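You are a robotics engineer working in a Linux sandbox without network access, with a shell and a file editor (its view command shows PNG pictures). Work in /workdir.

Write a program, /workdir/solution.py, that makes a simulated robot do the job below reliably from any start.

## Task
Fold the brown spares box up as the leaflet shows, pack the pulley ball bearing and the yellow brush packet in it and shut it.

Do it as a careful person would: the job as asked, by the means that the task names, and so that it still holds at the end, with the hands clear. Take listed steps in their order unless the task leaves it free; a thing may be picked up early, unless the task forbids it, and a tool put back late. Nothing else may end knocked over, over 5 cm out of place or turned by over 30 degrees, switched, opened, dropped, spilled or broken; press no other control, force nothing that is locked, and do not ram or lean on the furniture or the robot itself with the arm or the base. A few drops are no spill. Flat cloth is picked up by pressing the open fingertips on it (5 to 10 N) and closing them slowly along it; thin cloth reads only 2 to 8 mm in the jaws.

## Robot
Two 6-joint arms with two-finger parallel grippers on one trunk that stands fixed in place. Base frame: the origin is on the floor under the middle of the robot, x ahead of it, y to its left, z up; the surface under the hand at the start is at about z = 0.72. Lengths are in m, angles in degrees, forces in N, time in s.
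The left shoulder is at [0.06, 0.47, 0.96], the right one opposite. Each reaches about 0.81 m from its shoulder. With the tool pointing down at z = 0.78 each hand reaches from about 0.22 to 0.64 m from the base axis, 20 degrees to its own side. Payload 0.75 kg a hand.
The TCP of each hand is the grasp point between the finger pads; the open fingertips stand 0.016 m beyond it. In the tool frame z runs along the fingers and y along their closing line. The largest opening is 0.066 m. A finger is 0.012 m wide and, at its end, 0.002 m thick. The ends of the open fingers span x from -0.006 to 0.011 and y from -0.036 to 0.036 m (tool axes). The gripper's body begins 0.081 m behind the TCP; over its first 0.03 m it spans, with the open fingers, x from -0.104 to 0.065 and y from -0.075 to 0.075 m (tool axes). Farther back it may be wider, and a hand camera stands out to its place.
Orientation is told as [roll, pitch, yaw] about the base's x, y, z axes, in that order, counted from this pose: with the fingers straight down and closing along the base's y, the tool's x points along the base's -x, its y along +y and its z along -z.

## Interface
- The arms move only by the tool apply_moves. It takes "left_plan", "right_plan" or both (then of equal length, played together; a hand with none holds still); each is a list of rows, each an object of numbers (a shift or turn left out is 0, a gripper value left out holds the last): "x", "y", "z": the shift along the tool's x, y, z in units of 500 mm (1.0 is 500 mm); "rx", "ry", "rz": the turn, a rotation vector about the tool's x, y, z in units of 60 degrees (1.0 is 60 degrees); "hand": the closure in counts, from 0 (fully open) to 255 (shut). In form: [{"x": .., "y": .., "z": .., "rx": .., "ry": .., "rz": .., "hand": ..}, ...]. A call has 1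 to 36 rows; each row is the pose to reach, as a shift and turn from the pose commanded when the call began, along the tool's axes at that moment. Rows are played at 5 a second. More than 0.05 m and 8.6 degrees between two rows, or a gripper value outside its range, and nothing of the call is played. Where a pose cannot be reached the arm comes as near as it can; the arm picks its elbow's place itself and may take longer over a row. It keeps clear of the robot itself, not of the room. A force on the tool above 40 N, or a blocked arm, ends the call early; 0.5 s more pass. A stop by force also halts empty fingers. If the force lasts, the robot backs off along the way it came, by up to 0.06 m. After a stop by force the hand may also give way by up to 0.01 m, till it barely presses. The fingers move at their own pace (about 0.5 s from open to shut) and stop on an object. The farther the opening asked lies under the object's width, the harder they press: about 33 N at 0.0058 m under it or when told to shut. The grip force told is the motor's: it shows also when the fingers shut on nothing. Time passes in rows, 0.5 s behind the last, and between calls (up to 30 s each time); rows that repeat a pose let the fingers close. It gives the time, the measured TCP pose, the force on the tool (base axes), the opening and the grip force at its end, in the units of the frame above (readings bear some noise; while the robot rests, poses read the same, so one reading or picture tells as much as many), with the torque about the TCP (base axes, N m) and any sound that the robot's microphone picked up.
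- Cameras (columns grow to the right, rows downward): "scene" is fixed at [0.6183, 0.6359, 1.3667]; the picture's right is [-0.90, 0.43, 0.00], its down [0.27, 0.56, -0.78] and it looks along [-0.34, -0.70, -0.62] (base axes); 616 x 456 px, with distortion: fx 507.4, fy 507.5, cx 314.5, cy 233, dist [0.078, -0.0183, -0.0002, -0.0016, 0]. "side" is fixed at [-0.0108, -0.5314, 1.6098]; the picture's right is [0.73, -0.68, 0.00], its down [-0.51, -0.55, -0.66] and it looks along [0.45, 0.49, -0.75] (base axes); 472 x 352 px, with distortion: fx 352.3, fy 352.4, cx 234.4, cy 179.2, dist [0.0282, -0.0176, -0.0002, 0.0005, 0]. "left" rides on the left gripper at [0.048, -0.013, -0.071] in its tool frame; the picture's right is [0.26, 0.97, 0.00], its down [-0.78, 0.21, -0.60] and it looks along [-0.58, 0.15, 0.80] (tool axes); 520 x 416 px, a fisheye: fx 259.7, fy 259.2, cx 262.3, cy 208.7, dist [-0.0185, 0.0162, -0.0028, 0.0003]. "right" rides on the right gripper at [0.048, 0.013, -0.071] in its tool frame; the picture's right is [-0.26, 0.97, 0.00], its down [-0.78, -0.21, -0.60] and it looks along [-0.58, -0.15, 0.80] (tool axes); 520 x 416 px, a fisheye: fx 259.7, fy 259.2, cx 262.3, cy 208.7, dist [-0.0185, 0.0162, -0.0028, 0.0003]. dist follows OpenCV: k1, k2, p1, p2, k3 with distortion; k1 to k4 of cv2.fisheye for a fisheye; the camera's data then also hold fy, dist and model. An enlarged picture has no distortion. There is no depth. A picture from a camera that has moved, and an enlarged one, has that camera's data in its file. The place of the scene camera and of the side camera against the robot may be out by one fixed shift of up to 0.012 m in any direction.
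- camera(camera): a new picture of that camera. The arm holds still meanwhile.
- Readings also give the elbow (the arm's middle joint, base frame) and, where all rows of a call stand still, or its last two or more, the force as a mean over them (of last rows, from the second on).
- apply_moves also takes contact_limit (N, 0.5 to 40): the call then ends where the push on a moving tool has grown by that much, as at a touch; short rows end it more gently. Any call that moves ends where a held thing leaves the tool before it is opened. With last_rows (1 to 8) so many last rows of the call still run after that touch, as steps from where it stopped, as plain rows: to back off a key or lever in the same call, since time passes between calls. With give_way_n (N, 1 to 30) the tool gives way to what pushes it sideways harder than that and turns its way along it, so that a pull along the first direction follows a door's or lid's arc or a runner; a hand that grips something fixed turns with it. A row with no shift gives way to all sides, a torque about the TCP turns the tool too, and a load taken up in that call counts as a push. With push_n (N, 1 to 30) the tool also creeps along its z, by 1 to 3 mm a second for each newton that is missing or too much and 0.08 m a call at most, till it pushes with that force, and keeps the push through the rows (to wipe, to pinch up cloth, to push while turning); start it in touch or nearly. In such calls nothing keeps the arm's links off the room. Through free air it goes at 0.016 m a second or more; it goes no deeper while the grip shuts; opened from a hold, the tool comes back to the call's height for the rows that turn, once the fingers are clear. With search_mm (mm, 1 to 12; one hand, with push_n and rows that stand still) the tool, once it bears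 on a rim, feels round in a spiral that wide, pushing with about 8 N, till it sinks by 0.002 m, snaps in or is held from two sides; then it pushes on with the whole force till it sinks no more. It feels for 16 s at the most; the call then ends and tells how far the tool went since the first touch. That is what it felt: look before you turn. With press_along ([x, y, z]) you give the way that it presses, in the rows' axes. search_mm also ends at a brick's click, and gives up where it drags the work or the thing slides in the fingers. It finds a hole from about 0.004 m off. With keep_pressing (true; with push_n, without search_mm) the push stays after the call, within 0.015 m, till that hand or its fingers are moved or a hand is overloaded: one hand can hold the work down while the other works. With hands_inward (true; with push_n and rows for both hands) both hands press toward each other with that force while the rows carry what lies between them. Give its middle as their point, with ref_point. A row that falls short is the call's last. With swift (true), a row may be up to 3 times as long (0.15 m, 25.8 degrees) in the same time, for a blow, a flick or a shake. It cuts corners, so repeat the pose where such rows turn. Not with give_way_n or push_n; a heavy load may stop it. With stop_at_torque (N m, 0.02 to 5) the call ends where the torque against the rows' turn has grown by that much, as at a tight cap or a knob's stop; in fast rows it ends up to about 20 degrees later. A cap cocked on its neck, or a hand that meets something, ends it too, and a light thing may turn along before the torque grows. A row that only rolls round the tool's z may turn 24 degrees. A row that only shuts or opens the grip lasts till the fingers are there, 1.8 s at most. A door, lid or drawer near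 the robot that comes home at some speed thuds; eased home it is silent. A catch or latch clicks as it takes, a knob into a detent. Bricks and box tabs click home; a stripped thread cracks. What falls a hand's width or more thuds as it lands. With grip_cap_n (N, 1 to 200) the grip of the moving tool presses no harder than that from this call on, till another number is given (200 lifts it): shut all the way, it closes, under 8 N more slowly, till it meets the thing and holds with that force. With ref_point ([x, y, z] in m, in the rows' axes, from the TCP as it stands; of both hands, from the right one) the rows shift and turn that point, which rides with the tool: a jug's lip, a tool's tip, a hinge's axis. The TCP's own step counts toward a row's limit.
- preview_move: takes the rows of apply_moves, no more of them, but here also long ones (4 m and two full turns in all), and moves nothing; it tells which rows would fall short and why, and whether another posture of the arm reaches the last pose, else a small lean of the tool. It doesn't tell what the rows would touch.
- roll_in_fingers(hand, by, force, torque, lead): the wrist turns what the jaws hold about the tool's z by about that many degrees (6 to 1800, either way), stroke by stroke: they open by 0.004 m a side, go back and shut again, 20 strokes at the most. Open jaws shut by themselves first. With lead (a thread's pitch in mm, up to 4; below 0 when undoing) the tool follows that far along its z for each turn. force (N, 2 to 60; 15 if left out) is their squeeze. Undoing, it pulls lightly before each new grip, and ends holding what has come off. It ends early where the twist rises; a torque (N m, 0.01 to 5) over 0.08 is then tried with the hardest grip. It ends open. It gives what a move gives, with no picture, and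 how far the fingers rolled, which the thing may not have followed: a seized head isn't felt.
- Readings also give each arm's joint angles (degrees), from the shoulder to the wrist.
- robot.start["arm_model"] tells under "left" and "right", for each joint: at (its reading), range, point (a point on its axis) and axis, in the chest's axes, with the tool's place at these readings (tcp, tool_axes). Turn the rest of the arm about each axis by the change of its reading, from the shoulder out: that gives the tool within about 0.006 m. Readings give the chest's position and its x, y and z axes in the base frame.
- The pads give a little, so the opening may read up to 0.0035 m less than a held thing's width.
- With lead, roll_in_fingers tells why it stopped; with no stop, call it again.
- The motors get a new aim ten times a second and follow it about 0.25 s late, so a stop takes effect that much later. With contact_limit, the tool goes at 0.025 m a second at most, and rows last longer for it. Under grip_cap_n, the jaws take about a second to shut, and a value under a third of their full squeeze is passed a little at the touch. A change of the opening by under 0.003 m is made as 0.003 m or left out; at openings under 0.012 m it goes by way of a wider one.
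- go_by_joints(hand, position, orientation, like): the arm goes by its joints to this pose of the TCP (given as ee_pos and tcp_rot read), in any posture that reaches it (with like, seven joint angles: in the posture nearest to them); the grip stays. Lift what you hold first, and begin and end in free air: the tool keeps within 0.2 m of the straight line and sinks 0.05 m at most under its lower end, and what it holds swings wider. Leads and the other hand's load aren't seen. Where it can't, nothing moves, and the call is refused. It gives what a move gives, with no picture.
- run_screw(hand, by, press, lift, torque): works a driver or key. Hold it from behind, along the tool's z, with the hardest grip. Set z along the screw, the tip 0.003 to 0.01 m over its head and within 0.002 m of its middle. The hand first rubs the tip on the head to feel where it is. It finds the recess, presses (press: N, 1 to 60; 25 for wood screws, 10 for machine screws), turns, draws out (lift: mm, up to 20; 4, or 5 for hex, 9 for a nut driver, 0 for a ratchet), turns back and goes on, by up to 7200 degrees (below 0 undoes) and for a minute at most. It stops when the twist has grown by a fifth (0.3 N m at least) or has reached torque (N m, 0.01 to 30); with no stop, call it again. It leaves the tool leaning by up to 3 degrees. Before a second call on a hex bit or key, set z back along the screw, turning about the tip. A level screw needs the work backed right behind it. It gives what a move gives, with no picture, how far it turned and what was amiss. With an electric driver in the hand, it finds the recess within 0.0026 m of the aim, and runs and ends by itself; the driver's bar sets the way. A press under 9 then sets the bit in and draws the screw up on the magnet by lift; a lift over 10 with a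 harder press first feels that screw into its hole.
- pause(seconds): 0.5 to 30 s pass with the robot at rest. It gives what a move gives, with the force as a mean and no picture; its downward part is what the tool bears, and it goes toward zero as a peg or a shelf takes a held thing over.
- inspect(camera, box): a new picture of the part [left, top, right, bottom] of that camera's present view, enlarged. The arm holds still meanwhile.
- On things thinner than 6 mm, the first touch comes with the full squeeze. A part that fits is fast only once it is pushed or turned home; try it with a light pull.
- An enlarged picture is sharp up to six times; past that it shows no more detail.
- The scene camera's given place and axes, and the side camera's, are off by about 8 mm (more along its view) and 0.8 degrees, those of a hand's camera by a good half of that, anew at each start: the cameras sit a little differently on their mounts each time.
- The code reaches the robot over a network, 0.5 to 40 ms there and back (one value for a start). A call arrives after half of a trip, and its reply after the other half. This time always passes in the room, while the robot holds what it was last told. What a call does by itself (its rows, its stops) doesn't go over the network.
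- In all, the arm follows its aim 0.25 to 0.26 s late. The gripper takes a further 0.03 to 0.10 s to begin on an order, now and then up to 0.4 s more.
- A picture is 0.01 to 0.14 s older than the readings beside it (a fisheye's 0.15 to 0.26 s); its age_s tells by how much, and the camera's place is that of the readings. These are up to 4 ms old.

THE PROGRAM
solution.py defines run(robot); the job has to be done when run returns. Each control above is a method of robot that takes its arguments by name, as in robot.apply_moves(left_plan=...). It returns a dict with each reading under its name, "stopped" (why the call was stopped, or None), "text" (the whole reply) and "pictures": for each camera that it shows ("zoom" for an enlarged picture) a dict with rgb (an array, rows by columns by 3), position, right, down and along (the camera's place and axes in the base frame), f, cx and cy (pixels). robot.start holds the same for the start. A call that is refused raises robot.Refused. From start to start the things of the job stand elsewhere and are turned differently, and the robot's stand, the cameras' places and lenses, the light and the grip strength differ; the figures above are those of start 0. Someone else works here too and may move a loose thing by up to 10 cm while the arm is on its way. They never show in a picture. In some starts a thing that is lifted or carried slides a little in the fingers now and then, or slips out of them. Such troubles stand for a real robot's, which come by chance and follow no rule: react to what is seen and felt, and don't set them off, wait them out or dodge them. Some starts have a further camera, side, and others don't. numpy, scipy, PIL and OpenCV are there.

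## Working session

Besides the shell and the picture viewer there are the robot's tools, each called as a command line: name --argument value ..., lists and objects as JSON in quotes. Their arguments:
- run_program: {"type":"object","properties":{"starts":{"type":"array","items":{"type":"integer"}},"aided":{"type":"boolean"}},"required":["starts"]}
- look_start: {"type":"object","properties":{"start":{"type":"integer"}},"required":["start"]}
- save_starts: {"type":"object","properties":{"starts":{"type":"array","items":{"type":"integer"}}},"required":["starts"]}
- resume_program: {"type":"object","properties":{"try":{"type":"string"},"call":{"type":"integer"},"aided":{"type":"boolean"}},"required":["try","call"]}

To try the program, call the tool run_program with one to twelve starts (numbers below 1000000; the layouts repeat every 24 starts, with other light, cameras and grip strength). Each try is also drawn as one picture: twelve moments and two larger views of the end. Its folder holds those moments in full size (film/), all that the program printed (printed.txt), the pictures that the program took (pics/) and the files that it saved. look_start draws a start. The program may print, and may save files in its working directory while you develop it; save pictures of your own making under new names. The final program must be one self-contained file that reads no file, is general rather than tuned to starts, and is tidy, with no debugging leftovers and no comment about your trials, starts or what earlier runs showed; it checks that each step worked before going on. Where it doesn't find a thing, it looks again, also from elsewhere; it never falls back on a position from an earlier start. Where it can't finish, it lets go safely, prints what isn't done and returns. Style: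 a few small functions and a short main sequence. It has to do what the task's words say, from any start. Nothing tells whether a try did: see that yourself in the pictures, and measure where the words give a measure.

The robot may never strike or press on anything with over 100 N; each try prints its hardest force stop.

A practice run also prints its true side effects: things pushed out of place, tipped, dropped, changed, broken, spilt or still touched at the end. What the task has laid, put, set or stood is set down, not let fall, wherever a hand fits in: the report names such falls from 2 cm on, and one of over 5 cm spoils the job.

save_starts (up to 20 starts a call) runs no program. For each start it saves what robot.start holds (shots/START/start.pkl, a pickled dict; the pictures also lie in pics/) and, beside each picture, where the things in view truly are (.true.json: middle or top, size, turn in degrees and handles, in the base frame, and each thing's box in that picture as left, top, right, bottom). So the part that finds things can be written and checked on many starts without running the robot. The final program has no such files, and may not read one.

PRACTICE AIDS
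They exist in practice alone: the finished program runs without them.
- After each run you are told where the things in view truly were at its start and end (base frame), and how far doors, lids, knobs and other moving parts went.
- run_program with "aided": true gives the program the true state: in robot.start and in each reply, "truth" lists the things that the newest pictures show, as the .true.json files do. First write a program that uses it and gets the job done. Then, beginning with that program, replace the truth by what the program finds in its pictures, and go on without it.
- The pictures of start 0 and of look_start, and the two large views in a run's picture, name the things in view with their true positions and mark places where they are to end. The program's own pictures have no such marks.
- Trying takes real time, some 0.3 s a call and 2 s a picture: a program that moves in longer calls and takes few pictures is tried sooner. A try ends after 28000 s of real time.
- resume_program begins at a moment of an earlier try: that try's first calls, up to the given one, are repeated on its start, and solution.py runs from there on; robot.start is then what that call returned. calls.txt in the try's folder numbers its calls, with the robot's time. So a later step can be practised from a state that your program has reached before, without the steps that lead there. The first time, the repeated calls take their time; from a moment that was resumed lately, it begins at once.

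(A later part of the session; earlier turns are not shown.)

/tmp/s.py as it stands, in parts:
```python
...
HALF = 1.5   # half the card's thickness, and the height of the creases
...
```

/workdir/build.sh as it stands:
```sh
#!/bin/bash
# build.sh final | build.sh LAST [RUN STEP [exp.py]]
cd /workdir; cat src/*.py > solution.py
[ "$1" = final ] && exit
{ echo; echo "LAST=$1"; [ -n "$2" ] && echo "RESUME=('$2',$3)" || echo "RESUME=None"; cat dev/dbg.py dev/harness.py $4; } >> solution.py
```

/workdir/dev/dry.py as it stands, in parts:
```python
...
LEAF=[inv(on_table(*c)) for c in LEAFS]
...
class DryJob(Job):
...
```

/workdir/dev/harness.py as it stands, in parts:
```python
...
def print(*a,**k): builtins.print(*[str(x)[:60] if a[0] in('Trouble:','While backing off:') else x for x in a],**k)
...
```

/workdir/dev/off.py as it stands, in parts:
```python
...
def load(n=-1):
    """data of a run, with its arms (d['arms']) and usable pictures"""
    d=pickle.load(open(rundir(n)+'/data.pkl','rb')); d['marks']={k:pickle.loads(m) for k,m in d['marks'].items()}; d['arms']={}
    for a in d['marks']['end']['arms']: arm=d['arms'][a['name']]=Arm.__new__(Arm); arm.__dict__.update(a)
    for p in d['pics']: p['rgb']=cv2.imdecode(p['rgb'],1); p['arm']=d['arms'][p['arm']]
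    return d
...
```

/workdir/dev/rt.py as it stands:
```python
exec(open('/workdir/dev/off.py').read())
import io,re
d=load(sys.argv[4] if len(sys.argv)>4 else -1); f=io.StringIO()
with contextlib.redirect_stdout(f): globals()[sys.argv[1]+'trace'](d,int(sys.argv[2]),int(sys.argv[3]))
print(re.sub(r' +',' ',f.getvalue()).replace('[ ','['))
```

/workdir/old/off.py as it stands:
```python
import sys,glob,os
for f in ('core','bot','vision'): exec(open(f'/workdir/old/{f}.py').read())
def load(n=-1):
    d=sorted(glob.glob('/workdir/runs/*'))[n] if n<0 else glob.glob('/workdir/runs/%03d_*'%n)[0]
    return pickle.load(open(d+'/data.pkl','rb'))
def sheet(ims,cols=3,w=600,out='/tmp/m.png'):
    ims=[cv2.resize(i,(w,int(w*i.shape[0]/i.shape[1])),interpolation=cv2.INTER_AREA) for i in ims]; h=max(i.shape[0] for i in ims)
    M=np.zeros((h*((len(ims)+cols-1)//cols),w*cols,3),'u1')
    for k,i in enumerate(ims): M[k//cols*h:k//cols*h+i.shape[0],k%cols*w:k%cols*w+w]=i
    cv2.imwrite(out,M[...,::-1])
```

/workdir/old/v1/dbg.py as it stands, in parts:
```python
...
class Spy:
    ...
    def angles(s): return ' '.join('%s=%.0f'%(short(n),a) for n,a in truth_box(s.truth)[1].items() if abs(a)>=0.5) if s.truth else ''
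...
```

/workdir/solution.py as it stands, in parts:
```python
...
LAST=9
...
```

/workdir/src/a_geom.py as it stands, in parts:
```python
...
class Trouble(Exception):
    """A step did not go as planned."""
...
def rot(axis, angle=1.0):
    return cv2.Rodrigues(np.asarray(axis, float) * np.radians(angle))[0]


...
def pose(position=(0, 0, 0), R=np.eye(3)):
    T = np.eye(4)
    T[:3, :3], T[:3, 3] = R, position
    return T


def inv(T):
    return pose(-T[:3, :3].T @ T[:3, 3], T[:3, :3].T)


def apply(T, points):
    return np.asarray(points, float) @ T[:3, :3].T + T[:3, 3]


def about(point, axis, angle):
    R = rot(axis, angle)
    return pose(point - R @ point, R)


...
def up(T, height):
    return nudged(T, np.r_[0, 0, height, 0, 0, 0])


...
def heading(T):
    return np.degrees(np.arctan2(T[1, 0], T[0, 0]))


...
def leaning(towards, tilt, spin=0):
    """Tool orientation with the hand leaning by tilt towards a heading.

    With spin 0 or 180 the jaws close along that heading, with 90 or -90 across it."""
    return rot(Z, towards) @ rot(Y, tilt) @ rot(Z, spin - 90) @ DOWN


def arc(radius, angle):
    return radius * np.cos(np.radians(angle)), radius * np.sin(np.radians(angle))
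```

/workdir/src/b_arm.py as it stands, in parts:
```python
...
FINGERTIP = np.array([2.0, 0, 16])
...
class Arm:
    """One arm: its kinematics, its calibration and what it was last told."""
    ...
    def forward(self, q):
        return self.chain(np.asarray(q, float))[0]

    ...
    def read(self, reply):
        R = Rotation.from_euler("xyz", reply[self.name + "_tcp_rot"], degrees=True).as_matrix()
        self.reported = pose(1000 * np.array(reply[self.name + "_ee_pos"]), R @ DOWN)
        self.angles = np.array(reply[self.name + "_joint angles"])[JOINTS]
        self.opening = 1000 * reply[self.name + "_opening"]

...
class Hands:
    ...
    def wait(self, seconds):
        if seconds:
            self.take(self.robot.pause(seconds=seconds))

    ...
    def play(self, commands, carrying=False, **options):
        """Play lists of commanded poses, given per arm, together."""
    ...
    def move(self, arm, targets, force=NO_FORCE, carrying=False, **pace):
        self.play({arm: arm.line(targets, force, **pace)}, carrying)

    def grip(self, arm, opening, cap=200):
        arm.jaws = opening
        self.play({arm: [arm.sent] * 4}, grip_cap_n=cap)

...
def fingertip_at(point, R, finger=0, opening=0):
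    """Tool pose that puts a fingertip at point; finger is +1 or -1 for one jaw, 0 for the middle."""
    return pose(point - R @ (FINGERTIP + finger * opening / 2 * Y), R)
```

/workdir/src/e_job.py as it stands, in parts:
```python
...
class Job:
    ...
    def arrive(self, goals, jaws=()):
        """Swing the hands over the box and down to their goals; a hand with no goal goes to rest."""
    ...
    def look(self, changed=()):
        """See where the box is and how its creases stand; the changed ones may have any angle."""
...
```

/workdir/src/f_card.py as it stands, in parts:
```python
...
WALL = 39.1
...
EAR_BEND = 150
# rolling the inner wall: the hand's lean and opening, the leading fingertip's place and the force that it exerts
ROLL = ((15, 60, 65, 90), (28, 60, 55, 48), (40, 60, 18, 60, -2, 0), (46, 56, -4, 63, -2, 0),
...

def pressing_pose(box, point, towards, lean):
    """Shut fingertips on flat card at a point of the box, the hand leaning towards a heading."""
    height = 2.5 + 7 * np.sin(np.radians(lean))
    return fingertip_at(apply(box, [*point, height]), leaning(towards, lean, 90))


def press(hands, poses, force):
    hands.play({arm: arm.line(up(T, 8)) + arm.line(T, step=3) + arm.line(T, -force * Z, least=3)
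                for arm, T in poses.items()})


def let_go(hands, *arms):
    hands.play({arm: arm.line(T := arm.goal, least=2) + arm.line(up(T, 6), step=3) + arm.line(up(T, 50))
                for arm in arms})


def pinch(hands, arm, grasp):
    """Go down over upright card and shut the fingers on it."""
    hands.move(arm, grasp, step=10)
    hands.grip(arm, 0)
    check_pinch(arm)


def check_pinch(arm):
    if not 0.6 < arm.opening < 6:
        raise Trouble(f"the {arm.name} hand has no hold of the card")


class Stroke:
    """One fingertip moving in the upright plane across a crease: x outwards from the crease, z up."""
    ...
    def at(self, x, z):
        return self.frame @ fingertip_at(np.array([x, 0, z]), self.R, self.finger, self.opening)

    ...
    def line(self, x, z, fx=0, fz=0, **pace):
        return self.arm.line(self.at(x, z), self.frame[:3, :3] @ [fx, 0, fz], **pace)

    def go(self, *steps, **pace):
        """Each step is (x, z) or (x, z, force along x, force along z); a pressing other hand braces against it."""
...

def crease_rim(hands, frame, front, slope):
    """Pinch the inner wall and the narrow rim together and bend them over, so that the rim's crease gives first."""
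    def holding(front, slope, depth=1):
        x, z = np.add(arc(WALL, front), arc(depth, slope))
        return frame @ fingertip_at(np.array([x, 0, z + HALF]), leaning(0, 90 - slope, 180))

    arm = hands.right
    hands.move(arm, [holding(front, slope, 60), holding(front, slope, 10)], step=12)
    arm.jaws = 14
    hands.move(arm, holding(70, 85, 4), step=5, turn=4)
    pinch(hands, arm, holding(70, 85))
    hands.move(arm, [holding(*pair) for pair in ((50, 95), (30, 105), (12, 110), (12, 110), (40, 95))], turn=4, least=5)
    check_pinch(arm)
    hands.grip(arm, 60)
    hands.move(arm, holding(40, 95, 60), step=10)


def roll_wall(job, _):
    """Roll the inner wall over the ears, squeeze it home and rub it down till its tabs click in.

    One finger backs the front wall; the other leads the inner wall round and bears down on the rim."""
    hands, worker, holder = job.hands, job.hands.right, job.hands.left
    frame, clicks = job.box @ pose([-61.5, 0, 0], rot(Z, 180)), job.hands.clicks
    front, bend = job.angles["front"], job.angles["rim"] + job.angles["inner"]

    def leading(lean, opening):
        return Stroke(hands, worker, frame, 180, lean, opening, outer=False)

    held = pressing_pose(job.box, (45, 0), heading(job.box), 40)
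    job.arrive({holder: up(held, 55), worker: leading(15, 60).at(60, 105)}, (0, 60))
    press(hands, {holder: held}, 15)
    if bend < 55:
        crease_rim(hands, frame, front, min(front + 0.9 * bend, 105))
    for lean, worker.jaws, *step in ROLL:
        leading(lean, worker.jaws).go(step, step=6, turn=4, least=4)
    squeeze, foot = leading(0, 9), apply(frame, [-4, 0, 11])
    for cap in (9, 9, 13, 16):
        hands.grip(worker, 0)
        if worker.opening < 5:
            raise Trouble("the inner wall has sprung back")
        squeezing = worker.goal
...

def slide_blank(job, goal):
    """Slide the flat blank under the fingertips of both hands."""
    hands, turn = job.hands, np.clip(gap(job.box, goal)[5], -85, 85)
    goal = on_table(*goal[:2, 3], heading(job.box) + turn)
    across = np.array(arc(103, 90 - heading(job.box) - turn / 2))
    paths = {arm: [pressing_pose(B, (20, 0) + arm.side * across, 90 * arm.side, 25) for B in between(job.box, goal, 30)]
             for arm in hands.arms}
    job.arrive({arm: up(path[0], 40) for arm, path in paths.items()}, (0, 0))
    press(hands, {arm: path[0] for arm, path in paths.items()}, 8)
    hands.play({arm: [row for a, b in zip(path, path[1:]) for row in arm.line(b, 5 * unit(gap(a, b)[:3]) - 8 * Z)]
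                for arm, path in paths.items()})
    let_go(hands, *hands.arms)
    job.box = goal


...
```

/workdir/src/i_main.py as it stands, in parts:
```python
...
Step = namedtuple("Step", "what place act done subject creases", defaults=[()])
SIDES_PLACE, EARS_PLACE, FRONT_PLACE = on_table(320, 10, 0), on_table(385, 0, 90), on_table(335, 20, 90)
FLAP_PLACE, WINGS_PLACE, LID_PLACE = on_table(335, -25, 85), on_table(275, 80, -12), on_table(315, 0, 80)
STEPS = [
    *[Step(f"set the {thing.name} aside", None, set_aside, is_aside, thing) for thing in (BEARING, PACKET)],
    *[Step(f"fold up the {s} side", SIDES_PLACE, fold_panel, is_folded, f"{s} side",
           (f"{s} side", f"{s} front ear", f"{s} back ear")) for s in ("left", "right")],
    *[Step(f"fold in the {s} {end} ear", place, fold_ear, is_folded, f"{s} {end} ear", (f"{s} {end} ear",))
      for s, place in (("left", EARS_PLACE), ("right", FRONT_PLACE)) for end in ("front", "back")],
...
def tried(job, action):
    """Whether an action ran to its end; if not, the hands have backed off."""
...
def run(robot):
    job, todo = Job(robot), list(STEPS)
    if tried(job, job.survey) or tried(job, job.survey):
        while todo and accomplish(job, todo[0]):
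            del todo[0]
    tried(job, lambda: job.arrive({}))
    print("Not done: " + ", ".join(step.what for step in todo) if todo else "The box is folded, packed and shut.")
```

```bash
cd /workdir && python - <<'EOF'
import re
s=open('src/f_card.py').read()
a=s.index('def crease_rim'); b=s.index('def slide_blank')
new='''def crease_rim(hands, frame, front, slope):
    """Pinch the inner wall and the narrow rim together and bend them over, so that the rim's crease gives first.

    Gives the frame of the front wall's crease as it was felt."""
    def holding(front, slope, depth=1):
        x, z = np.add(arc(WALL, front), arc(depth, slope))
        return frame @ fingertip_at(np.array([x, 0, z + HALF]), leaning(0, 90 - slope, 180))

    arm = hands.right
    hands.move(arm, [holding(front, slope, 60), holding(front, slope, 10)], step=12)
    arm.jaws = 14
    hands.move(arm, holding(70, 85, 4), step=5, turn=4)
    pinch(hands, arm, holding(70, 85))
    hands.play({arm: arm.line(holding(35, 75), -3 * Z, least=5) + arm.line(holding(0, 70), -10 * Z, least=8)})
    hands.grip(arm, 12)
    hands.grip(arm, 0)
    hands.move(arm, holding(0, 90), -12 * Z, turn=4)
    check_pinch(arm)
    frame = frame @ pose((apply(inv(frame) @ arm.pose, FINGERTIP)[0] - WALL - 1) * X)
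    hands.move(arm, holding(0, 119), -14 * Z, turn=4)
    hands.wait(3)
    hands.move(arm, [holding(30, 110), holding(60, 112)], least=5)
    hands.move(arm, holding(86, 115), -3 * frame[:3, 0], least=5)
    hands.wait(3)
    hands.move(arm, holding(50, 112), least=5)
    hands.grip(arm, 40)
    hands.move(arm, holding(50, 112, 60), step=10)
    return frame


def roll_wall(job, _):
    """Roll the inner wall over the ears, squeeze it home and rub it down till its tabs click in.

    One finger backs the front wall; the other leads the inner wall round and bears down on the rim."""
    hands, worker, holder = job.hands, job.hands.right, job.hands.left
    frame, clicks = job.box @ pose([-61.5, 0, 0], rot(Z, 180)), job.hands.clicks
    front, bend = job.angles["front"], job.angles["rim"] + job.angles["inner"]

    def backing(lean, opening):
        return Stroke(hands, worker, frame, 180, lean, opening)

    held = pressing_pose(job.box, (45, 0), heading(job.box), 40)
    job.arrive({holder: up(held, 55), worker: backing(15, 60).at(110, 90)}, (0, 60))
    press(hands, {holder: held}, 15)
    frame = crease_rim(hands, frame, front, min(front + 0.9 * bend, 105))
    for lean, worker.jaws, *step in ROLL:
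        backing(lean, worker.jaws).go(step, step=6, turn=4, least=4)
    squeeze, foot = backing(0, 9), apply(frame, [-4, 0, 11])
    for cap in (9, 9, 13, 16):
        hands.grip(worker, 0)
        if worker.opening < 5:
            raise Trouble("the inner wall has sprung back")
        squeezing = worker.goal
        for rock in (8, -6, 8, -6):
            if worker.opening > 10.5:      # the tabs stick on the floor
                hands.move(worker, [about(foot, frame[:3, 1], rock) @ squeezing, squeezing], turn=2)
        hands.grip(worker, 0, cap=cap)
        squeeze.go((0, 21, 0, -2 * cap), (0, 13, 0, -2 * cap), (0, 13), least=4)
        if hands.clicks >= clicks + 2:
            break
        hands.grip(worker, 15)
        squeeze.go((0, 24), least=5)
    job.locked = job.locked or hands.clicks > clicks
    hands.grip(worker, 30)
    let_go(hands, worker, holder)
    job.angles.update(front=89, rim=80, inner=99)


'''
s=s[:a]+new+s[b:]
a=s.index('# rolling the inner wall'); b=s.index('def pressing_pose')
s=s[:a]+'''# rolling the inner wall: the hand's lean and opening, the backing fingertip's place and the force that it exerts
ROLL = ((15, 32, 75, 75), (58, 32, 65, 24), (58, 32, 36, 22, -1, 0), (58, 32, 16, 24, -4, 0), (58, 32, 2, 25, -5, 0),
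        (46, 32, 2, 22, -4, -2), (46, 31, 2, 16, -2, -6), (46, 28, 2, 13, 0, -14),
        (30, 23, 2, 14, 0, -6), (15, 18, 2, 19), (0, 14, 2, 24))


'''+s[b:]
open('src/f_card.py','w').write(s)
EOF
cat > dev/e_roll.py <<'EOF'


def experiment(j):
    tried(j,lambda: roll_wall(j,0)); j.look(("front","rim","inner"))
EOF
./build.sh 9 062_start26 9 dev/e_roll.py
cat > dev/r.sh <<'EOF'
#!/bin/bash
# r.sh FIRST LAST [RUN]: compact roll trace
cd /workdir; python dev/rt.py roll $1 $2 $3 2>&1 | sed -e 's/hinge.*edge/e/' -e 's/lead //' -e 's/trail/t/' -e 's/\[3[0-9][0-9] \(-\?[0-9]*\) [0-9]*\] t /y\1 t/' -e 's/ ear / E/' | cut -c1-130
EOF
chmod +x dev/r.sh
```

```text
(no output)
```

resume_program --try "062_start26" --call 264 --aided true

```text
start 26: the program ran to its end; ended at 656 s after 46 calls; force stops 0; side effects: none; picture: runs/069_start26/film.png
truly, at the start (base frame, m): brown spares box middle [0.382, 0.117, 0.721], turned -118.0 degrees; pulley ball bearing middle [0.453, 0.305, 0.731], turned 26.0 degrees; brown spares box inside top [0.384, 0.116, 0.723], turned -118.0 degrees; yellow brush packet middle [0.482, -0.14, 0.731], turned 180.0 degrees; brown spares box left front ear middle [0.357, 0.244, 0.721], turned to -0.0 degrees (shut 90.0, open 0.0); brown spares box right back ear middle [0.406, -0.01, 0.721], turned to 0.0 degrees (shut 90.0, open 0.0); brown spares box right side middle [0.335, 0.027, 0.721], turned to 0.0 degrees (shut 90.0, open 0.0); brown spares box left side middle [0.43, 0.206, 0.721], turned to 0.0 degrees (shut 90.0, open 0.0); brown spares box right lid wing middle [0.481, -0.039, 0.721], turned to 0.0 degrees (shut 90.0, open 0.0); brown spares box inner wall middle [0.27, 0.176, 0.721],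 turned to 0.0 degrees (shut 90.0, open 0.0); brown spares box wall top middle [0.29, 0.165, 0.721], turned to -0.0 degrees (shut 90.0, open 0.0); brown spares box front wall middle [0.31, 0.155, 0.721], turned to -0.0 degrees (shut 90.0, open 0.0); brown spares box right front ear middle [0.262, 0.066, 0.721], turned to -0.0 degrees (shut 90.0, open 0.0); brown spares box back wall middle [0.454, 0.078, 0.721], turned to -0.0 degrees (shut 90.0, open 0.0); brown spares box left back ear middle [0.501, 0.168, 0.721], turned to 0.0 degrees (shut 90.0, open 0.0); brown spares box lid middle [0.521, 0.043, 0.721], turned to -0.0 degrees (shut 90.0, open 0.0)
truly, at the end (base frame, m): brown spares box middle [0.342, 0.017, 0.721], turned 1.0 degrees; pulley ball bearing middle [0.474, 0.352, 0.731], turned 26.0 degrees; brown spares box inside top [0.342, 0.019, 0.723], turned 1.0 degrees; yellow brush packet middle [0.523, -0.237, 0.731], turned 179.0 degrees; brown spares box wall top middle [0.343, -0.041, 0.761], turned to 81.8 degrees (shut 90.0, open 0.0); brown spares box left front ear middle [0.285, -0.042, 0.742], turned to 89.5 degrees (shut 90.0, open 0.0); brown spares box inner wall middle [0.342, -0.037, 0.742], turned to 97.1 degrees (shut 90.0, open 0.0); brown spares box front wall middle [0.343, -0.045, 0.741], turned to 89.3 degrees (shut 90.0, open 0.0); brown spares box right front ear middle [0.4, -0.041, 0.742], turned to 89.5 degrees (shut 90.0, open 0.0); brown spares box lid middle [0.34, 0.175, 0.722], turned to -0.2 degrees (shut 90.0, open 0.0); brown spares box left side middle [0.26, 0.016, 0.741], turned to 88.4 degrees (shut 90.0, open 0.0); brown spares box left back ear middle [0.282, 0.076, 0.741], turned to 86.1 degrees (shut 90.0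, open 0.0); brown spares box left lid wing middle [0.249, 0.176, 0.722], turned to 0.0 degrees (shut 90.0, open 0.0); brown spares box back wall middle [0.341, 0.099, 0.722], turned to 0.2 degrees (shut 90.0, open 0.0); brown spares box lid flap middle [0.34, 0.246, 0.722], turned to -0.0 degrees (shut 90.0, open 0.0); brown spares box right back ear middle [0.401, 0.078, 0.741], turned to 85.8 degrees (shut 90.0, open 0.0)
truly, parts that move: brown spares box left front ear turns from 90 (shut) to 0 (open) degrees: -0 at the start, -0 to 94.1 on the way, 89.5 at the end; brown spares box right back ear turns from 90 (shut) to 0 (open) degrees: 0 at the start, 0 to 85.9 on the way, 85.8 at the end; brown spares box right side turns from 90 (shut) to 0 (open) degrees: 0 at the start, 0 to 90 on the way, 88.4 at the end; brown spares box left side turns from 90 (shut) to 0 (open) degrees: 0 at the start, 0 to 90 on the way, 88.4 at the end; brown spares box right lid wing turns from 90 (shut) to 0 (open) degrees: 0 at the start, 0 to 0 on the way, 0 at the end; brown spares box inner wall turns from 90 (shut) to 0 (open) degrees: 0 at the start, 0 to 107.6 on the way, 97.1 at the end; brown spares box wall top turns from 90 (shut) to 0 (open) degrees: -0 at the start, -0 to 97.1 on the way, 81.8 at the end; brown spares box front wall turns from 90 (shut) to 0 (open) degrees: -0 at the start, -0.2 to 90.8 on the way, 89.3 at the end
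```

```bash
cd /workdir && dev/r.sh 271 305
```

```text
271 [39 2] [36 3] t [42 1] F [-2 18] op3 | -0 49 30 E88 e [51 42] y18 t0 
272 [33 5] [32 5] t [44 1] F [-3 20] op12 | 4 26 32 E88 e [62 40] y18 t0 
273 [38 4] [36 3] t [42 2] F [1 18] op4 | -0 46 33 E88 e [51 42] y18 t0 
274 [38 4] [35 3] t [42 4] F [10 19] op4 | -0 65 33 E88 e [37 44] y18 t0 
275 [37 4] [37 2] t [40 6] F [13 22] op3 | -0 91 36 E88 e [17 38] y18 t0 
276 [38 4] [37 2] t [41 5] F [11 22] op3 | -0 92 35 E88 e [17 37] y18 t0 
277 [22 36] [18 36] t [24 36] F [18 3] op2 | 52 52 14 E88 e [6 71] y18 t0 
278 [2 43] [1 41] t [4 44] F [23 4] op2 | 82 28 9 E88 e [-15 79] y18 t0 
279 [1 43] [1 41] t [3 44] F [20 4] op2 | 84 28 7 E89 e [-16 79] y18 t0 
280 [25 33] [24 32] t [27 34] F [-20 -5] op2 | 46 60 8 E89 e [10 69] y18 t0 
281 [6 25] [6 25] t [44 40] F [-6 -6] op40 | 45 51 19 E89 e [11 69] y18 t0 
282 [-16 81] [-16 80] t [22 96] F [18 0] op40 | 45 51 19 E89 e [11 69] y18 t0 
283 [44 82] [44 83] t [75 73] F [-9 -5] op32 | 45 51 19 E89 e [11 69] y18 t0 
284 [51 48] [48 51] t [68 21] F [-2 4] op32 | 45 51 19 E89 e [11 69] y18 t0 
285 [18 47] [19 49] t [35 20] F [7 6] op32 | 49 56 25 E89 e [1 66] y18 t0 
286 [-5 51] [-1 51] t [12 24] F [7 6] op32 | 70 60 27 E89 e [-24 58] y18 t0 
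287 [-17 50] [-15 53] t [1 22] F [11 7] op34 | 91 50 26 E92 e [-41 53] y18 t0 
288 [-22 44] [-20 45] t [1 21] F [7 -3] op32 | 91 63 30 E94 e [-43 41] y18 t0 
289 [-20 33] [-19 38] t [1 12] F [5 7] op30 | 86 85 44 E89 e [-34 20] y18 t0 
290 [-19 29] [-18 33] t [1 8] F [-1 13] op29 | 87 90 53 E89 e [-28 13] y18 t0 
291 [-19 24] [-18 26] t [2 12] F [1 1] op24 | 88 96 51 E89 e [-27 10] y18 t0 
292 [-21 25] [-20 26] t [0 12] F [-1 0] op24 | 88 96 49 E89 e [-28 11] y17 t0 
293 [-18 24] [-17 24] t [0 19] F [11 2] op19 | 88 97 57 E89 e [-22 7] y17 t1 
294 [-18 26] [-14 24] t [-1 26] F [14 3] op17 | 88 97 60 E89 e [-21 7] y17 t2 
295 [-17 27] [-14 24] t [0 26] F [13 3] op16 | 88 96 62 E89 e [-21 7] y17 t2 
296 [-16 29] [-14 24] t [-1 29] F [16 5] op15 | 88 94 64 E89 e [-20 7] y17 t3 
297 [-13 26] [-12 24] t [0 26] F [-12 -5] op13 | 90 78 86 E91 e [-17 7] y18 t0 
298 [-9 27] [-10 24] t [0 27] F [16 4] op9 | 91 69 108 E91 e [-9 6] y18 t1 
299 [-10 27] [-10 24] t [0 27] F [16 3] op10 | 91 69 108 E91 e [-9 6] y18 t0 
300 [-8 8] [-9 13] t [1 9] F [2 -1] op9 | 90 82 98 E90 e [-6 5] y18 t0 click, click
301 [-20 9] [-20 13] t [10 9] F [0 -1] op30 | 89 82 97 E90 e [-7 5] y18 t0 
302 [-23 68] [-21 63] t [7 68] F [-2 -7] op30 | 89 82 97 E90 e [-7 5] y17 t0 
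303 [-23 68] [-21 63] t [7 68] F [-3 -7] op30 | 89 82 97 E90 e [-7 5] y17 t0 
304 [-14 96] [-21 63] t [15 97] F [-1 -6] op30 | 89 82 97 E90 e [-7 5] y17 t0 
305 [-14 118] [-14 119] t [16 120] F [-1 -7] op30 | 89 82 97 E90 e [-7 5] y17 t0 
```

```bash
cd /workdir; cat src/d_vision.py
```

```text
# ---------------------------------------------------------------- seeing

CELL = 2.0
GRID = np.stack(np.meshgrid(np.arange(100, 900, CELL), np.arange(-600, 600, CELL), [TABLE]), -1)[:, :, 0]
TALL = 22                    # height of the bearing and of the packet
SEAL_RADIUS = 22
PACKET_CORNERS = np.array([[(x, y, z) for x, y in ((28, 19), (-28, 19), (-28, -19), (28, -19))] for z in (0, TALL)])
PACKET_FACES = np.array([PACKET_CORNERS[1]] + [PACKET_CORNERS[[0, 0, 1, 1], [k - 1, k, k, k - 1]] for k in range(4)])


def camera_pose(picture):
    return from_axes(picture["position"], [picture["right"], picture["down"], picture["along"]])


def project(picture, camera, points):
    """Pixels of points in a hand camera's fisheye picture."""
    p = apply(inv(camera), points)
    radius = np.hypot(p[..., 0], p[..., 1]) + 1e-9
    theta = np.minimum(np.arctan2(radius, p[..., 2]), 1.5)
    scale = theta * np.polyval([*picture["dist"][::-1], 1], theta ** 2) / radius
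    return p[..., :2] * scale[..., None] * [picture["f"], picture["fy"]] + [picture["cx"], picture["cy"]]


def sample(image, pixels):
    return cv2.remap(image, pixels[..., 0].astype("f4"), pixels[..., 1].astype("f4"), cv2.INTER_LINEAR)


def cells(points):
    """Column and row of points in the maps of the table."""
    return (points[..., :2] - GRID[0, 0, :2]) / CELL


def filled(polygons):
    """A map that is 1 inside convex polygons."""
    mask = np.zeros(GRID.shape[:2], "i1")
    for corners in np.rint(16 * cells(polygons)).astype("i4"):
        cv2.fillConvexPoly(mask, corners, 1, shift=4)
    return mask


def distance_to(mask):
    """A map of the distance to a region, below zero inside it."""
    return CELL * (distance_transform_edt(mask == 0) - distance_transform_edt(mask != 0))


def read_map(values, points):
    return map_coordinates(values, cells(np.reshape(points, (-1, 3))).T[::-1], order=0, mode="nearest")


def overhead(picture, height=0):
    """The picture's red, green and blue as maps of the level at a height above the table."""
    return sample(picture["rgb"], project(picture, picture["pose"], GRID + height * Z)).transpose(2, 0, 1)


def without_fingers(picture, arm):
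    """The picture with the hand's own fingers blacked out."""
    rgb = picture["rgb"].copy()
    for side in (1, -1):
        finger = np.array([(x, side * (arm.opening / 2 + y), 18 - d) for d in range(0, 90, 8)
                           for x in (-6 - 0.32 * d, min(9 + 0.3 * d, 28)) for y in (0.08 * d - 2, 4 + 0.36 * d)])
        cv2.fillConvexPoly(rgb, cv2.convexHull(project(picture, arm.camera @ arm.mount, finger).astype("i4")), 0)
    return dict(picture, rgb=rgb)


def sorted_out(picture):
    """The picture in units of the table's colour, with maps of bare table, white paper, card and yellow."""
    picture = dict(picture, pose=picture["arm"].eye(picture["readings"]))
    colours = overhead(picture)
    bluish = (colours[2] > 1.05 * colours[0]) & (colours[2] > 60)
    if bluish.sum() < 500:
        raise Trouble("a picture does not show the table")
    table = np.median(colours[:, bluish], 1)
    red, green, blue = colours / table[:, None, None]
    cool, warm = red < 1.17 * blue, (red > 1.68 * blue) & (red > 0.55)
    yellow = warm & (green > 1.9 * blue)
    return dict(picture, rgb=(picture["rgb"] / table).astype("f4"), table=cool & (blue > 0.48),
                white=~cool & ~warm & (blue > 0.8), card=warm & ~yellow, yellow=yellow)


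def table_top(pictures):
    """A map of the table, with all that lies on it."""
    seen = binary_opening(sum(p["table"] for p in pictures) > 1, iterations=10)
    if not seen.any():
        raise Trouble("the table is not to be seen")
    return filled(cv2.convexHull(GRID[seen, :2].astype("f4")).transpose(1, 0, 2)) > 0


def seen_steeply(picture):
    """The part of the table that the camera looks down on by 30 degrees or more."""
    eye = picture["pose"][:3, 3]
    return np.linalg.norm(GRID - eye, axis=2) < 2 * (eye[2] - TABLE)


def silhouette(polygons, eye):
    """The part of the table that the polygons hide from the eye."""
    return filled(eye + (polygons - eye) * (eye[2] - TABLE) / np.maximum(eye[2] - polygons[..., 2:], 20))


def views_of(colour, pictures, top):
    """For each picture its eye and a map of votes: 1 for the colour, -1 for bare table."""
    return [(p["pose"][:3, 3], (p[colour] & top).astype("i1") - p["table"]) for p in pictures]


def agreement(polygons, views):
    return sum(cv2.sumElems(silhouette(polygons, eye) * votes)[0] for eye, votes in views)


def purity(polygons, views):
    """1 if a shape covers only its own colour, less as bare table shows through it."""
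    return agreement(polygons, views) / (50 + agreement(polygons, [(eye, np.abs(votes)) for eye, votes in views]))


def climb(score, x, steps, finest=0.1):
    """The place of the best score near x, found by ever smaller steps along the rows of steps."""
    best, scale = score(x), 1.0
    while scale > finest:
        before = best
        for step in np.r_[steps, -steps] * scale:
            while (value := score(x + step)) > best:
                best, x = value, x + step
        scale /= 1 if best > before else 2
    return x


def search(shape, views, size, turns):
    """The pose of a shape, looked for all over the table; shape gives polygons for a pose."""
    def score(x):
        return agreement(shape(on_table(*x)), views)

    heat = cv2.GaussianBlur(sum((votes > 0).astype("f4") for _, votes in views), (0, 0), size / 4 / CELL)
    middle = GRID.reshape(-1, 3)[heat.argmax()]
    starts = [np.r_[(middle - shape(on_table(0, 0, turn)).mean((0, 1)))[:2], turn] for turn in turns]
    steps = np.diag([size / 12, size / 12, 8])
    rough = max((climb(score, x, steps, 0.4) for x in starts), key=score)
    return on_table(*climb(score, rough, steps / 4))


def sight_packet(picture, top):
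    """How clearly the picture shows the packet (about 1 is clear), and its pose."""
    [(eye, _)] = views = views_of("yellow", [picture], top)
    T = search(lambda T: apply(T, PACKET_FACES), views, 56, (0, 60, 120))
    return agreement(apply(T, PACKET_FACES), views) / (1 + silhouette(apply(T, PACKET_FACES), eye).sum()) / 0.8, T


def sight_bearing(picture, top):
    """How clearly the picture shows the bearing's red seal (about 1 is clear), and its pose."""
    red, green, blue = overhead(picture, TALL)
    redness = np.minimum(red - green, red - 2 * green + blue) / (red + green + blue + 0.3)
    off_ring = CELL * np.hypot(*np.mgrid[-18:19, -18:19]) - SEAL_RADIUS
    narrow, wide = (np.exp(-(off_ring / width) ** 2) for width in (2.5, 9))
    response = cv2.filter2D(redness, -1, narrow / narrow.sum() - wide / wide.sum()) * top
    return response.max() / 0.04, on_table(*GRID[response >= 0.8 * response.max()].mean(0)[:2], 0)


def find_edges(picture, camera, angles, reach):
    """Match outline points to edges in the picture: their panels, places, pixel normals and pixels."""
    all_frames = panel_frames(angles)
    frames, eye, spots = all_frames[OWNER], camera[:3, 3], SPOTS.copy()
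    view = eye - placed(frames, spots)
    distance = np.linalg.norm(view, axis=1)
    facing = (view * frames[:, :3, 2]).sum(1) / distance
    spots[:, 2] += np.sign(facing) * HALF
    points = placed(frames, spots)
    pixels = project(picture, camera, points)
    tangent = project(picture, camera, placed(frames, spots + 0.1 * ALONG)) - pixels
    normal = np.c_[-tangent[:, 1], tangent[:, 0]] / (np.linalg.norm(tangent, axis=1)[:, None] + 1e-9)
    per_mm = ((project(picture, camera, placed(frames, spots + OUTWARD)) - pixels) * normal).sum(1)
    normal *= np.sign(per_mm)[:, None]
    ok = (np.abs(facing) > 0.15) & (pixels > 6).all(1) & (pixels < np.array(picture["rgb"].shape[1::-1]) - 6).all(1)
    ok &= first_hit(all_frames, eye, points, 1) > 1 - 4 / distance
    for px in (1.5, 5):
        beyond = spots + OUTWARD * np.minimum(px / (np.abs(per_mm) + 1e-6), 15)[:, None]
        ok &= np.isinf(first_hit(all_frames, eye, placed(frames, beyond)))
    owner, spots, pixels, normal = OWNER[ok], spots[ok], pixels[ok], normal[ok]
    if not ok.any():
        return owner, spots, normal, pixels
    s = np.arange(-reach - 8, reach + 8.1, 0.5)
    lines = pixels[:, None] + normal[:, None] * s[:, None]
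    red, _, blue = sample(picture["rgb"], lines).transpose(2, 0, 1)
    card, table = red - blue, (red < 1.17 * blue) & (blue > 0.35)
    slope = -gaussian_filter1d(card, 1.6, axis=1, order=1)
    inside, outside = np.roll(card, 5, 1), np.roll(card, -5, 1)
    good = (inside > 0.15) & (outside < 0.4 * inside) & np.roll(maximum_filter1d(table, 9, axis=1), -9, 1)
    good &= (np.abs(s) <= reach) & (slope == maximum_filter1d(slope, 3, axis=1)) & (slope > 0.05 * inside)
    score = np.where(good, slope / np.maximum(inside, 0.15) / (1 + np.abs(s) / reach), 0)
    rows, best = np.arange(len(score)), np.clip(score.argmax(1), 1, len(s) - 2)
    a, b, c = (slope[rows, best + k] for k in (-1, 0, 1))
    shift = s[best] + 0.25 * (a - c) / np.minimum(a - 2 * b + c, -1e-6)
    ok = score[rows, best] > 0
    return owner[ok], spots[ok], normal[ok], (pixels + normal * shift[:, None])[ok]


def edge_misses(picture, camera, frames, edges):
    owner, spots, normal, pixels = edges
    return ((project(picture, camera, placed(frames[owner], spots)) - pixels) * normal).sum(1)


def fit_edges(pictures, box, angles, camera_doubt=(0.6, 0.2), reaches=(8, 5, 3)):
    """Refine the box's pose and the bent creases' angles; also gives the edges that fit, per picture."""
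    doubt = np.r_[4, 4, 2, np.tile(np.repeat(camera_doubt, 3), len(pictures)), np.full(len(angles), 5)]

    def state(x):
        move, nudges, turns = np.split(x * doubt, [3, 3 + 6 * len(pictures)])
        moved = nudged(box, np.r_[move[:2], 0, 0, 0, move[2]])
        cameras = [inv(moved) @ nudged(p["pose"], d) for p, d in zip(pictures, nudges.reshape(-1, 6))]
        return moved, {name: angles[name] + turn for name, turn in zip(angles, turns)}, cameras

    def misses(x):
        _, now, cameras = state(x)
        frames = panel_frames(now)
        return [edge_misses(p, camera, frames, e) for p, camera, e in zip(pictures, cameras, edges)]

    x = np.zeros(len(doubt))
    for reach in reaches:
        _, now, cameras = state(x)
        edges = [find_edges(p, camera, now, reach) for p, camera in zip(pictures, cameras)]
        for scale in reach / np.array([3, 4.5, 6]):
            miss = np.concatenate(misses(x))
            J = np.array([(np.concatenate(misses(x + 1e-3 * e)) - miss) / 1e-3 for e in np.eye(len(x))])
            weight = 1 / (1 + (miss / scale) ** 2) ** 2 / (4 * scale ** 2 + 1)
            x = x - np.linalg.solve((J * weight) @ J.T + np.eye(len(x)), J @ (weight * miss) + x)
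    return *state(x)[:2], [[part[np.abs(miss) < 1] for part in e] for e, miss in zip(edges, misses(x))]


def match_box(views, box, angles, changed=()):
    """From a guess, the pose and crease angles of the box; the changed creases may have any angle."""
    def score(x):
        now = {**angles, **dict(zip(changed, x[3:]))}
        return agreement(blank_shape(on_table(*x[:3]), now), views) - 0.3 * np.abs(x - guess)[3:].sum()

    guess = np.r_[box[:2, 3], heading(box), [angles[name] for name in changed]]
    steps = np.diag(np.r_[4, 4, 2, np.full(len(changed), 8)])
    steps = np.r_[steps, np.diff(steps[3:], axis=0)]       # one crease up and the next down
    starts = [np.r_[guess[:3], bends] for bends in product(range(0, 120, 18), repeat=len(changed))]
    x = max((climb(score, x, steps, 0.2) for x in [guess] + sorted(starts, key=score)[-2:]), key=score)
    return on_table(*x[:3]), {**angles, **dict(zip(changed, x[3:]))}


def see_box(pictures, top, box, angles, changed):
    """The box's pose and crease angles, or None if no shape fits the pictures."""
    views = views_of("card", pictures, top)
    for lost in (False, True):
        if lost:
            box = search(lambda T: blank_shape(T, angles), views, 300, heading(box) + np.arange(-60, 61, 30))
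        found, now, edges = fit_edges(pictures, *match_box(views, box, angles, changed))
        if purity(blank_shape(found, now), views) > 0.95 and sum(len(e[0]) for e in edges) > 40:
            return found, now


def calibrate(arms, shots, box):
    """Set the joint offsets and camera mounts from pictures of the flat blank and their edges.

    Gives the blank's pose and each picture's misfit in pixels."""
    doubt = np.r_[np.tile([1, 1, 1, 2.5, 2.5, 2.5, 4, 4, 4, 0.6, 0.6, 0.6], 2), 30, 30, 10]
    flat = panel_frames({})

    def install(x):
        d = x * doubt
        for arm, part in zip(arms, (d[:12], d[12:24])):
            arm.offset, arm.mount = part[:6], nudged(np.eye(4), part[6:])
        return nudged(box, np.r_[d[24:26], 0, 0, 0, d[26]])

    def misses(x):
        into_box = inv(install(x))
        return [edge_misses(p, into_box @ p["arm"].eye(p["readings"]), flat, edges) for p, edges in shots]

    x = least_squares(lambda x: np.concatenate([m * 4 / np.sqrt(len(m)) for m in misses(x)] + [x]),
                      np.zeros(len(doubt)), method="lm", xtol=1e-3, ftol=1e-3).x
    misfits = [np.sqrt(np.mean(m ** 2)) for m in misses(x)]
    return install(x), misfits
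```

```bash
cd /workdir && sed -i 's/on_table(385, 0, 90), on_table(335, 20, 90)/on_table(385, 0, 90), on_table(335, 12, 90)/' src/i_main.py && python - <<'EOF'
exec(open('/workdir/dev/dry.py').read())
for y in (12,):
    j=DryJob((335,y,90)); j.angles={'left side':87,'right side':87,'left front ear':89,'left back ear':89,'right front ear':-10,'right back ear':-10}
    for st in STEPS[6:8]: j.run(st.what,st.act,j,st.subject)
    j.run('front',fold_panel,j,'front'); j.run('front',fold_panel,j,'front')
    j.angles.update(front=40,rim=10,inner=5)
    import types
    Arm.pose=property(lambda s:s.goal)
    j.run('roll',roll_wall,j,0)
EOF
./build.sh 99
```

```text
fold in the right front ear  hands=63 platform=70 leaflet=39 limit=9 q4=25 table=32 card=70 transit=36 t=33  
fold in the right back ear   hands=63 platform=70 leaflet=57 limit=14 q4=25 table=32 card=79 transit=36 t=37  
front                        hands=73 platform=70 leaflet=41 limit=27 q4=25 table=18 card=40 transit=53 t=29  
front                        hands=44 platform=70 leaflet=11 limit=27 q4=25 table=18 card=40 transit=43 t=25  
roll                         hands=3 platform=70 leaflet=4 limit=7 q4=25 table=18 card=23 transit=44 t=58 {'hands': ('l', 31, [335.0, 69.0, 738.0]), 'leaflet': ('r', 44, [337.0, -119.0, 766.0])} !! the inner wall has sprung back
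```

```bash
cd /workdir && sed -i 's/hands.move(arm, \[holding(30, 110), holding(60, 112)\], least=5)/hands.move(arm, [holding(30, 105), holding(60, 105)], least=5)/; s/holding(86, 115), -3/holding(86, 105), -3/; s/holding(50, 112), least=5/holding(50, 108), least=5/; s/holding(50, 112, 60)/holding(50, 108, 60)/; s/ROLL = ((15, 32, 75, 75), (58, 32, 65, 24), (58, 32, 36, 22, -1, 0)/ROLL = ((15, 32, 70, 75), (48, 32, 58, 26), (58, 32, 36, 22, -1, 0)/' src/f_card.py && cat > /tmp/dry3.py <<'EOF'
exec(open('/workdir/dev/dry.py').read())
Arm.pose=property(lambda s:s.goal)
ALL=list(LEAF)
for k in range(3):
  for x in (335,322):
    LEAF[:]=[ALL[k]]
    j=DryJob((x,12,90)); j.angles={'left side':87,'right side':87,'left front ear':89,'left back ear':89,'right front ear':89,'right back ear':89}
    j.angles.update(front=40,rim=10,inner=5)
    j.run('roll %d %d'%(k,x),roll_wall,j,0)
EOF
python /tmp/dry3.py; cat dev/clear.py | head -30; python - <<'EOF'
import json,glob
for s in range(24):
    f=glob.glob(f'/workdir/shots/{s}/pics/*scene*.true.json')
    if f:
        t=json.load(open(f[0])); t=t if isinstance(t,list) else t.get('things',t)
        print(s,[ (x['name'][:12],x.get('centre')) for x in t if 'box' not in x['name'] and 'bearing' not in x['name'] and 'packet' not in x['name']],end='; ')
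EOF
```

```text
from scipy.spatial import cKDTree
def _box(x,y,z,d=8):
    g=np.stack(np.meshgrid(*[np.linspace(a,b,max(2,int((b-a)/d)+2)) for a,b in(x,y,z)],indexing='ij'),-1); m=np.ones(g.shape[:3],bool); m[1:-1,1:-1,1:-1]=False; return g[m]
def hand_cloud(name,op):
    s=-1 if name=='left' else 1
    F=[]
    for sg in(1,-1):
        for d in np.arange(0,98,4.):
            for x in np.linspace(max(-4-.32*d,-27),min(8+.3*d,27),5):
                for y in(min(.1*d,7),min(2+.36*d,25)): F.append([x,sg*(op/2+y),16-d])
    a=np.linspace(0,6.28,14); W=[[36*np.cos(t),36*np.sin(t),z] for t in a for z in np.arange(-225,-149,12)]
    return np.array(F),np.vstack([_box((-22,22),(-75,75),(-111,-81)),_box((-45,12),(-24,24),(-150,-111)),_box((-122,-45),(-24,24),(-152,-102)),_box((20,65),(s*13-12,s*13+12),(-108,-78)),W])
_C={}
def cloud(arm,q,op):
    k=(arm.name,round(op))
    if k not in _C: _C[k]=hand_cloud(arm.name,op)
    T,p,_=arm.chain(q); F,Bd=_C[k]; d=unit(p[2]-p[4]); e1=unit(np.cross(d,Z)); e2=np.cross(d,e1)
    fore=np.array([p[4]+d*l+30*(np.cos(t)*e1+np.sin(t)*e2) for l in range(0,200,25) for t in np.linspace(0,6.28,8)])
    return apply(T,F),np.vstack([apply(T,Bd),fore])
def card_cloud(B,ang,names=None):
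    Fr=panel_frames(ang); out=[]
    for i,n in enumerate(PANELS):
        P=apply(Fr[i],SPOTS[OWNER==i]) if (OWNER==i).any() else np.zeros((0,3))
        if names is None or n in names: out.append(P[P[:,2]>5])
    return apply(B,np.vstack(out))
def dist(A,Bc): return cKDTree(A).query(Bc)[0].min() if len(A) and len(Bc) else 999
def platform(P): return np.hypot(np.maximum(P[:,0]-190,0),np.maximum(P[:,2]-835,0)).min()
def margin(arm,q): return min((q-arm.limits[0]).min(),(arm.limits[1]-q).min())
0 []; 1 []; 2 []; 3 []; 4 []; 5 []; 6 []; 7 [('leaflet', [0.59, -0.403, 0.853])]; 8 [('leaflet', [0.641, -0.42, 0.853])]; 9 []; 10 []; 11 []; 12 []; 13 []; 14 []; 15 [('leaflet', [0.714, -0.367, 0.853])]; 16 []; 17 []; 18 []; 19 []; 20 [('leaflet', [0.658, -0.425, 0.853])]; 21 []; 22 []; 23 []; Traceback (most recent call last):
  File "/tmp/dry3.py", line 7, in <module>
    j=DryJob((x,12,90)); j.angles={'left side':87,'right side':87,'left front ear':89,'left back ear':89,'right front ear':89,'right back ear':89}
  File "<string>", line 39, in __init__
  File "<string>", line 15, in __init__
  File "/workdir/src/b_arm.py", line 35, in __init__
    self.reset(self.reported)
    ~~~~~~~~~~^^^^^^^^^^^^^^^
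  File "/workdir/src/b_arm.py", line 100, in reset
    self.sent, self.goal_q, self.goal = sent, self.angles + self.offset, self.pose
                                                                         ^^^^^^^^^
  File "/tmp/dry3.py", line 2, in <lambda>
    Arm.pose=property(lambda s:s.goal)
                               ^^^^^^
AttributeError: 'Arm' object has no attribute 'goal'
```

```bash
cd /workdir && sed -i 's/^Arm.pose=property.*/Arm.pose=property(lambda s:s.forward(s.angles))/' /tmp/dry3.py; python /tmp/dry3.py
```

```text
roll 0 335                   hands=21 platform=70 leaflet=9 limit=8 q4=25 table=18 card=23 transit=44 t=58 {'leaflet': ('r', 46, [337.0, -90.0, 764.0])} !! the inner wall has sprung back
roll 0 322                   hands=21 platform=57 leaflet=21 limit=9 q4=23 table=18 card=23 transit=44 t=58  !! the inner wall has sprung back
roll 1 335                   hands=21 platform=70 leaflet=69 limit=8 q4=25 table=18 card=23 transit=44 t=58  !! the inner wall has sprung back
roll 1 322                   hands=21 platform=57 leaflet=81 limit=9 q4=23 table=18 card=23 transit=44 t=58  !! the inner wall has sprung back
roll 2 335                   hands=21 platform=70 leaflet=114 limit=8 q4=25 table=18 card=23 transit=44 t=58  !! the inner wall has sprung back
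roll 2 322                   hands=21 platform=57 leaflet=126 limit=9 q4=23 table=18 card=23 transit=44 t=58  !! the inner wall has sprung back
```

```bash
cd /workdir && sed -i 's/on_table(335, 12, 90)/on_table(330, 15, 90)/' src/i_main.py && python - <<'EOF'
exec(open('/workdir/dev/dry.py').read())
Arm.pose=property(lambda s:s.forward(s.angles))
for p in ((330,15,90),(318,25,95),(342,25,85),(320,3,85)):
    j=DryJob(p); j.angles={'left side':87,'right side':87,'left front ear':89,'left back ear':89,'right front ear':-10,'right back ear':-10}
    print(p)
    for st in STEPS[6:8]: j.run(st.what[8:],st.act,j,st.subject)
    j.angles.update(front=40,rim=10,inner=5)
    j.run('roll',roll_wall,j,0)
EOF
./build.sh 99
```

```text
(330, 15, 90)
the right front ear          hands=63 platform=65 leaflet=41 limit=10 q4=25 table=32 card=70 transit=36 t=33  
the right back ear           hands=63 platform=65 leaflet=63 limit=16 q4=24 table=32 card=79 transit=36 t=37  
roll                         hands=21 platform=65 leaflet=14 limit=8 q4=24 table=18 card=23 transit=29 t=60  !! the inner wall has sprung back
(318, 25, 95)
the right front ear          hands=61 platform=46 leaflet=49 limit=7 q4=25 table=32 card=66 transit=36 t=33  
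the right back ear           hands=65 platform=55 leaflet=78 limit=20 q4=23 table=32 card=79 transit=36 t=37  
roll                         hands=21 platform=41 leaflet=13 limit=7 q4=23 table=18 card=23 transit=28 t=60  !! the inner wall has sprung back
(342, 25, 85)
the right front ear          hands=65 platform=84 leaflet=39 limit=7 q4=27 table=32 card=75 transit=36 t=33  
the right back ear           hands=61 platform=70 leaflet=63 limit=14 q4=24 table=32 card=79 transit=36 t=37  
roll                         hands=21 platform=72 leaflet=22 limit=4 q4=22 table=18 card=23 transit=28 t=60 {'limit': ('r', 26, [336.0, -66.0, 736.0])} !! the inner wall has sprung back
(320, 3, 85)
the right front ear          hands=65 platform=62 leaflet=43 limit=16 q4=25 table=32 card=75 transit=36 t=33  
the right back ear           hands=61 platform=48 leaflet=73 limit=13 q4=23 table=32 card=79 transit=36 t=37  
roll                         hands=21 platform=50 leaflet=36 limit=11 q4=19 table=18 card=23 transit=29 t=60  !! the inner wall has sprung back
```

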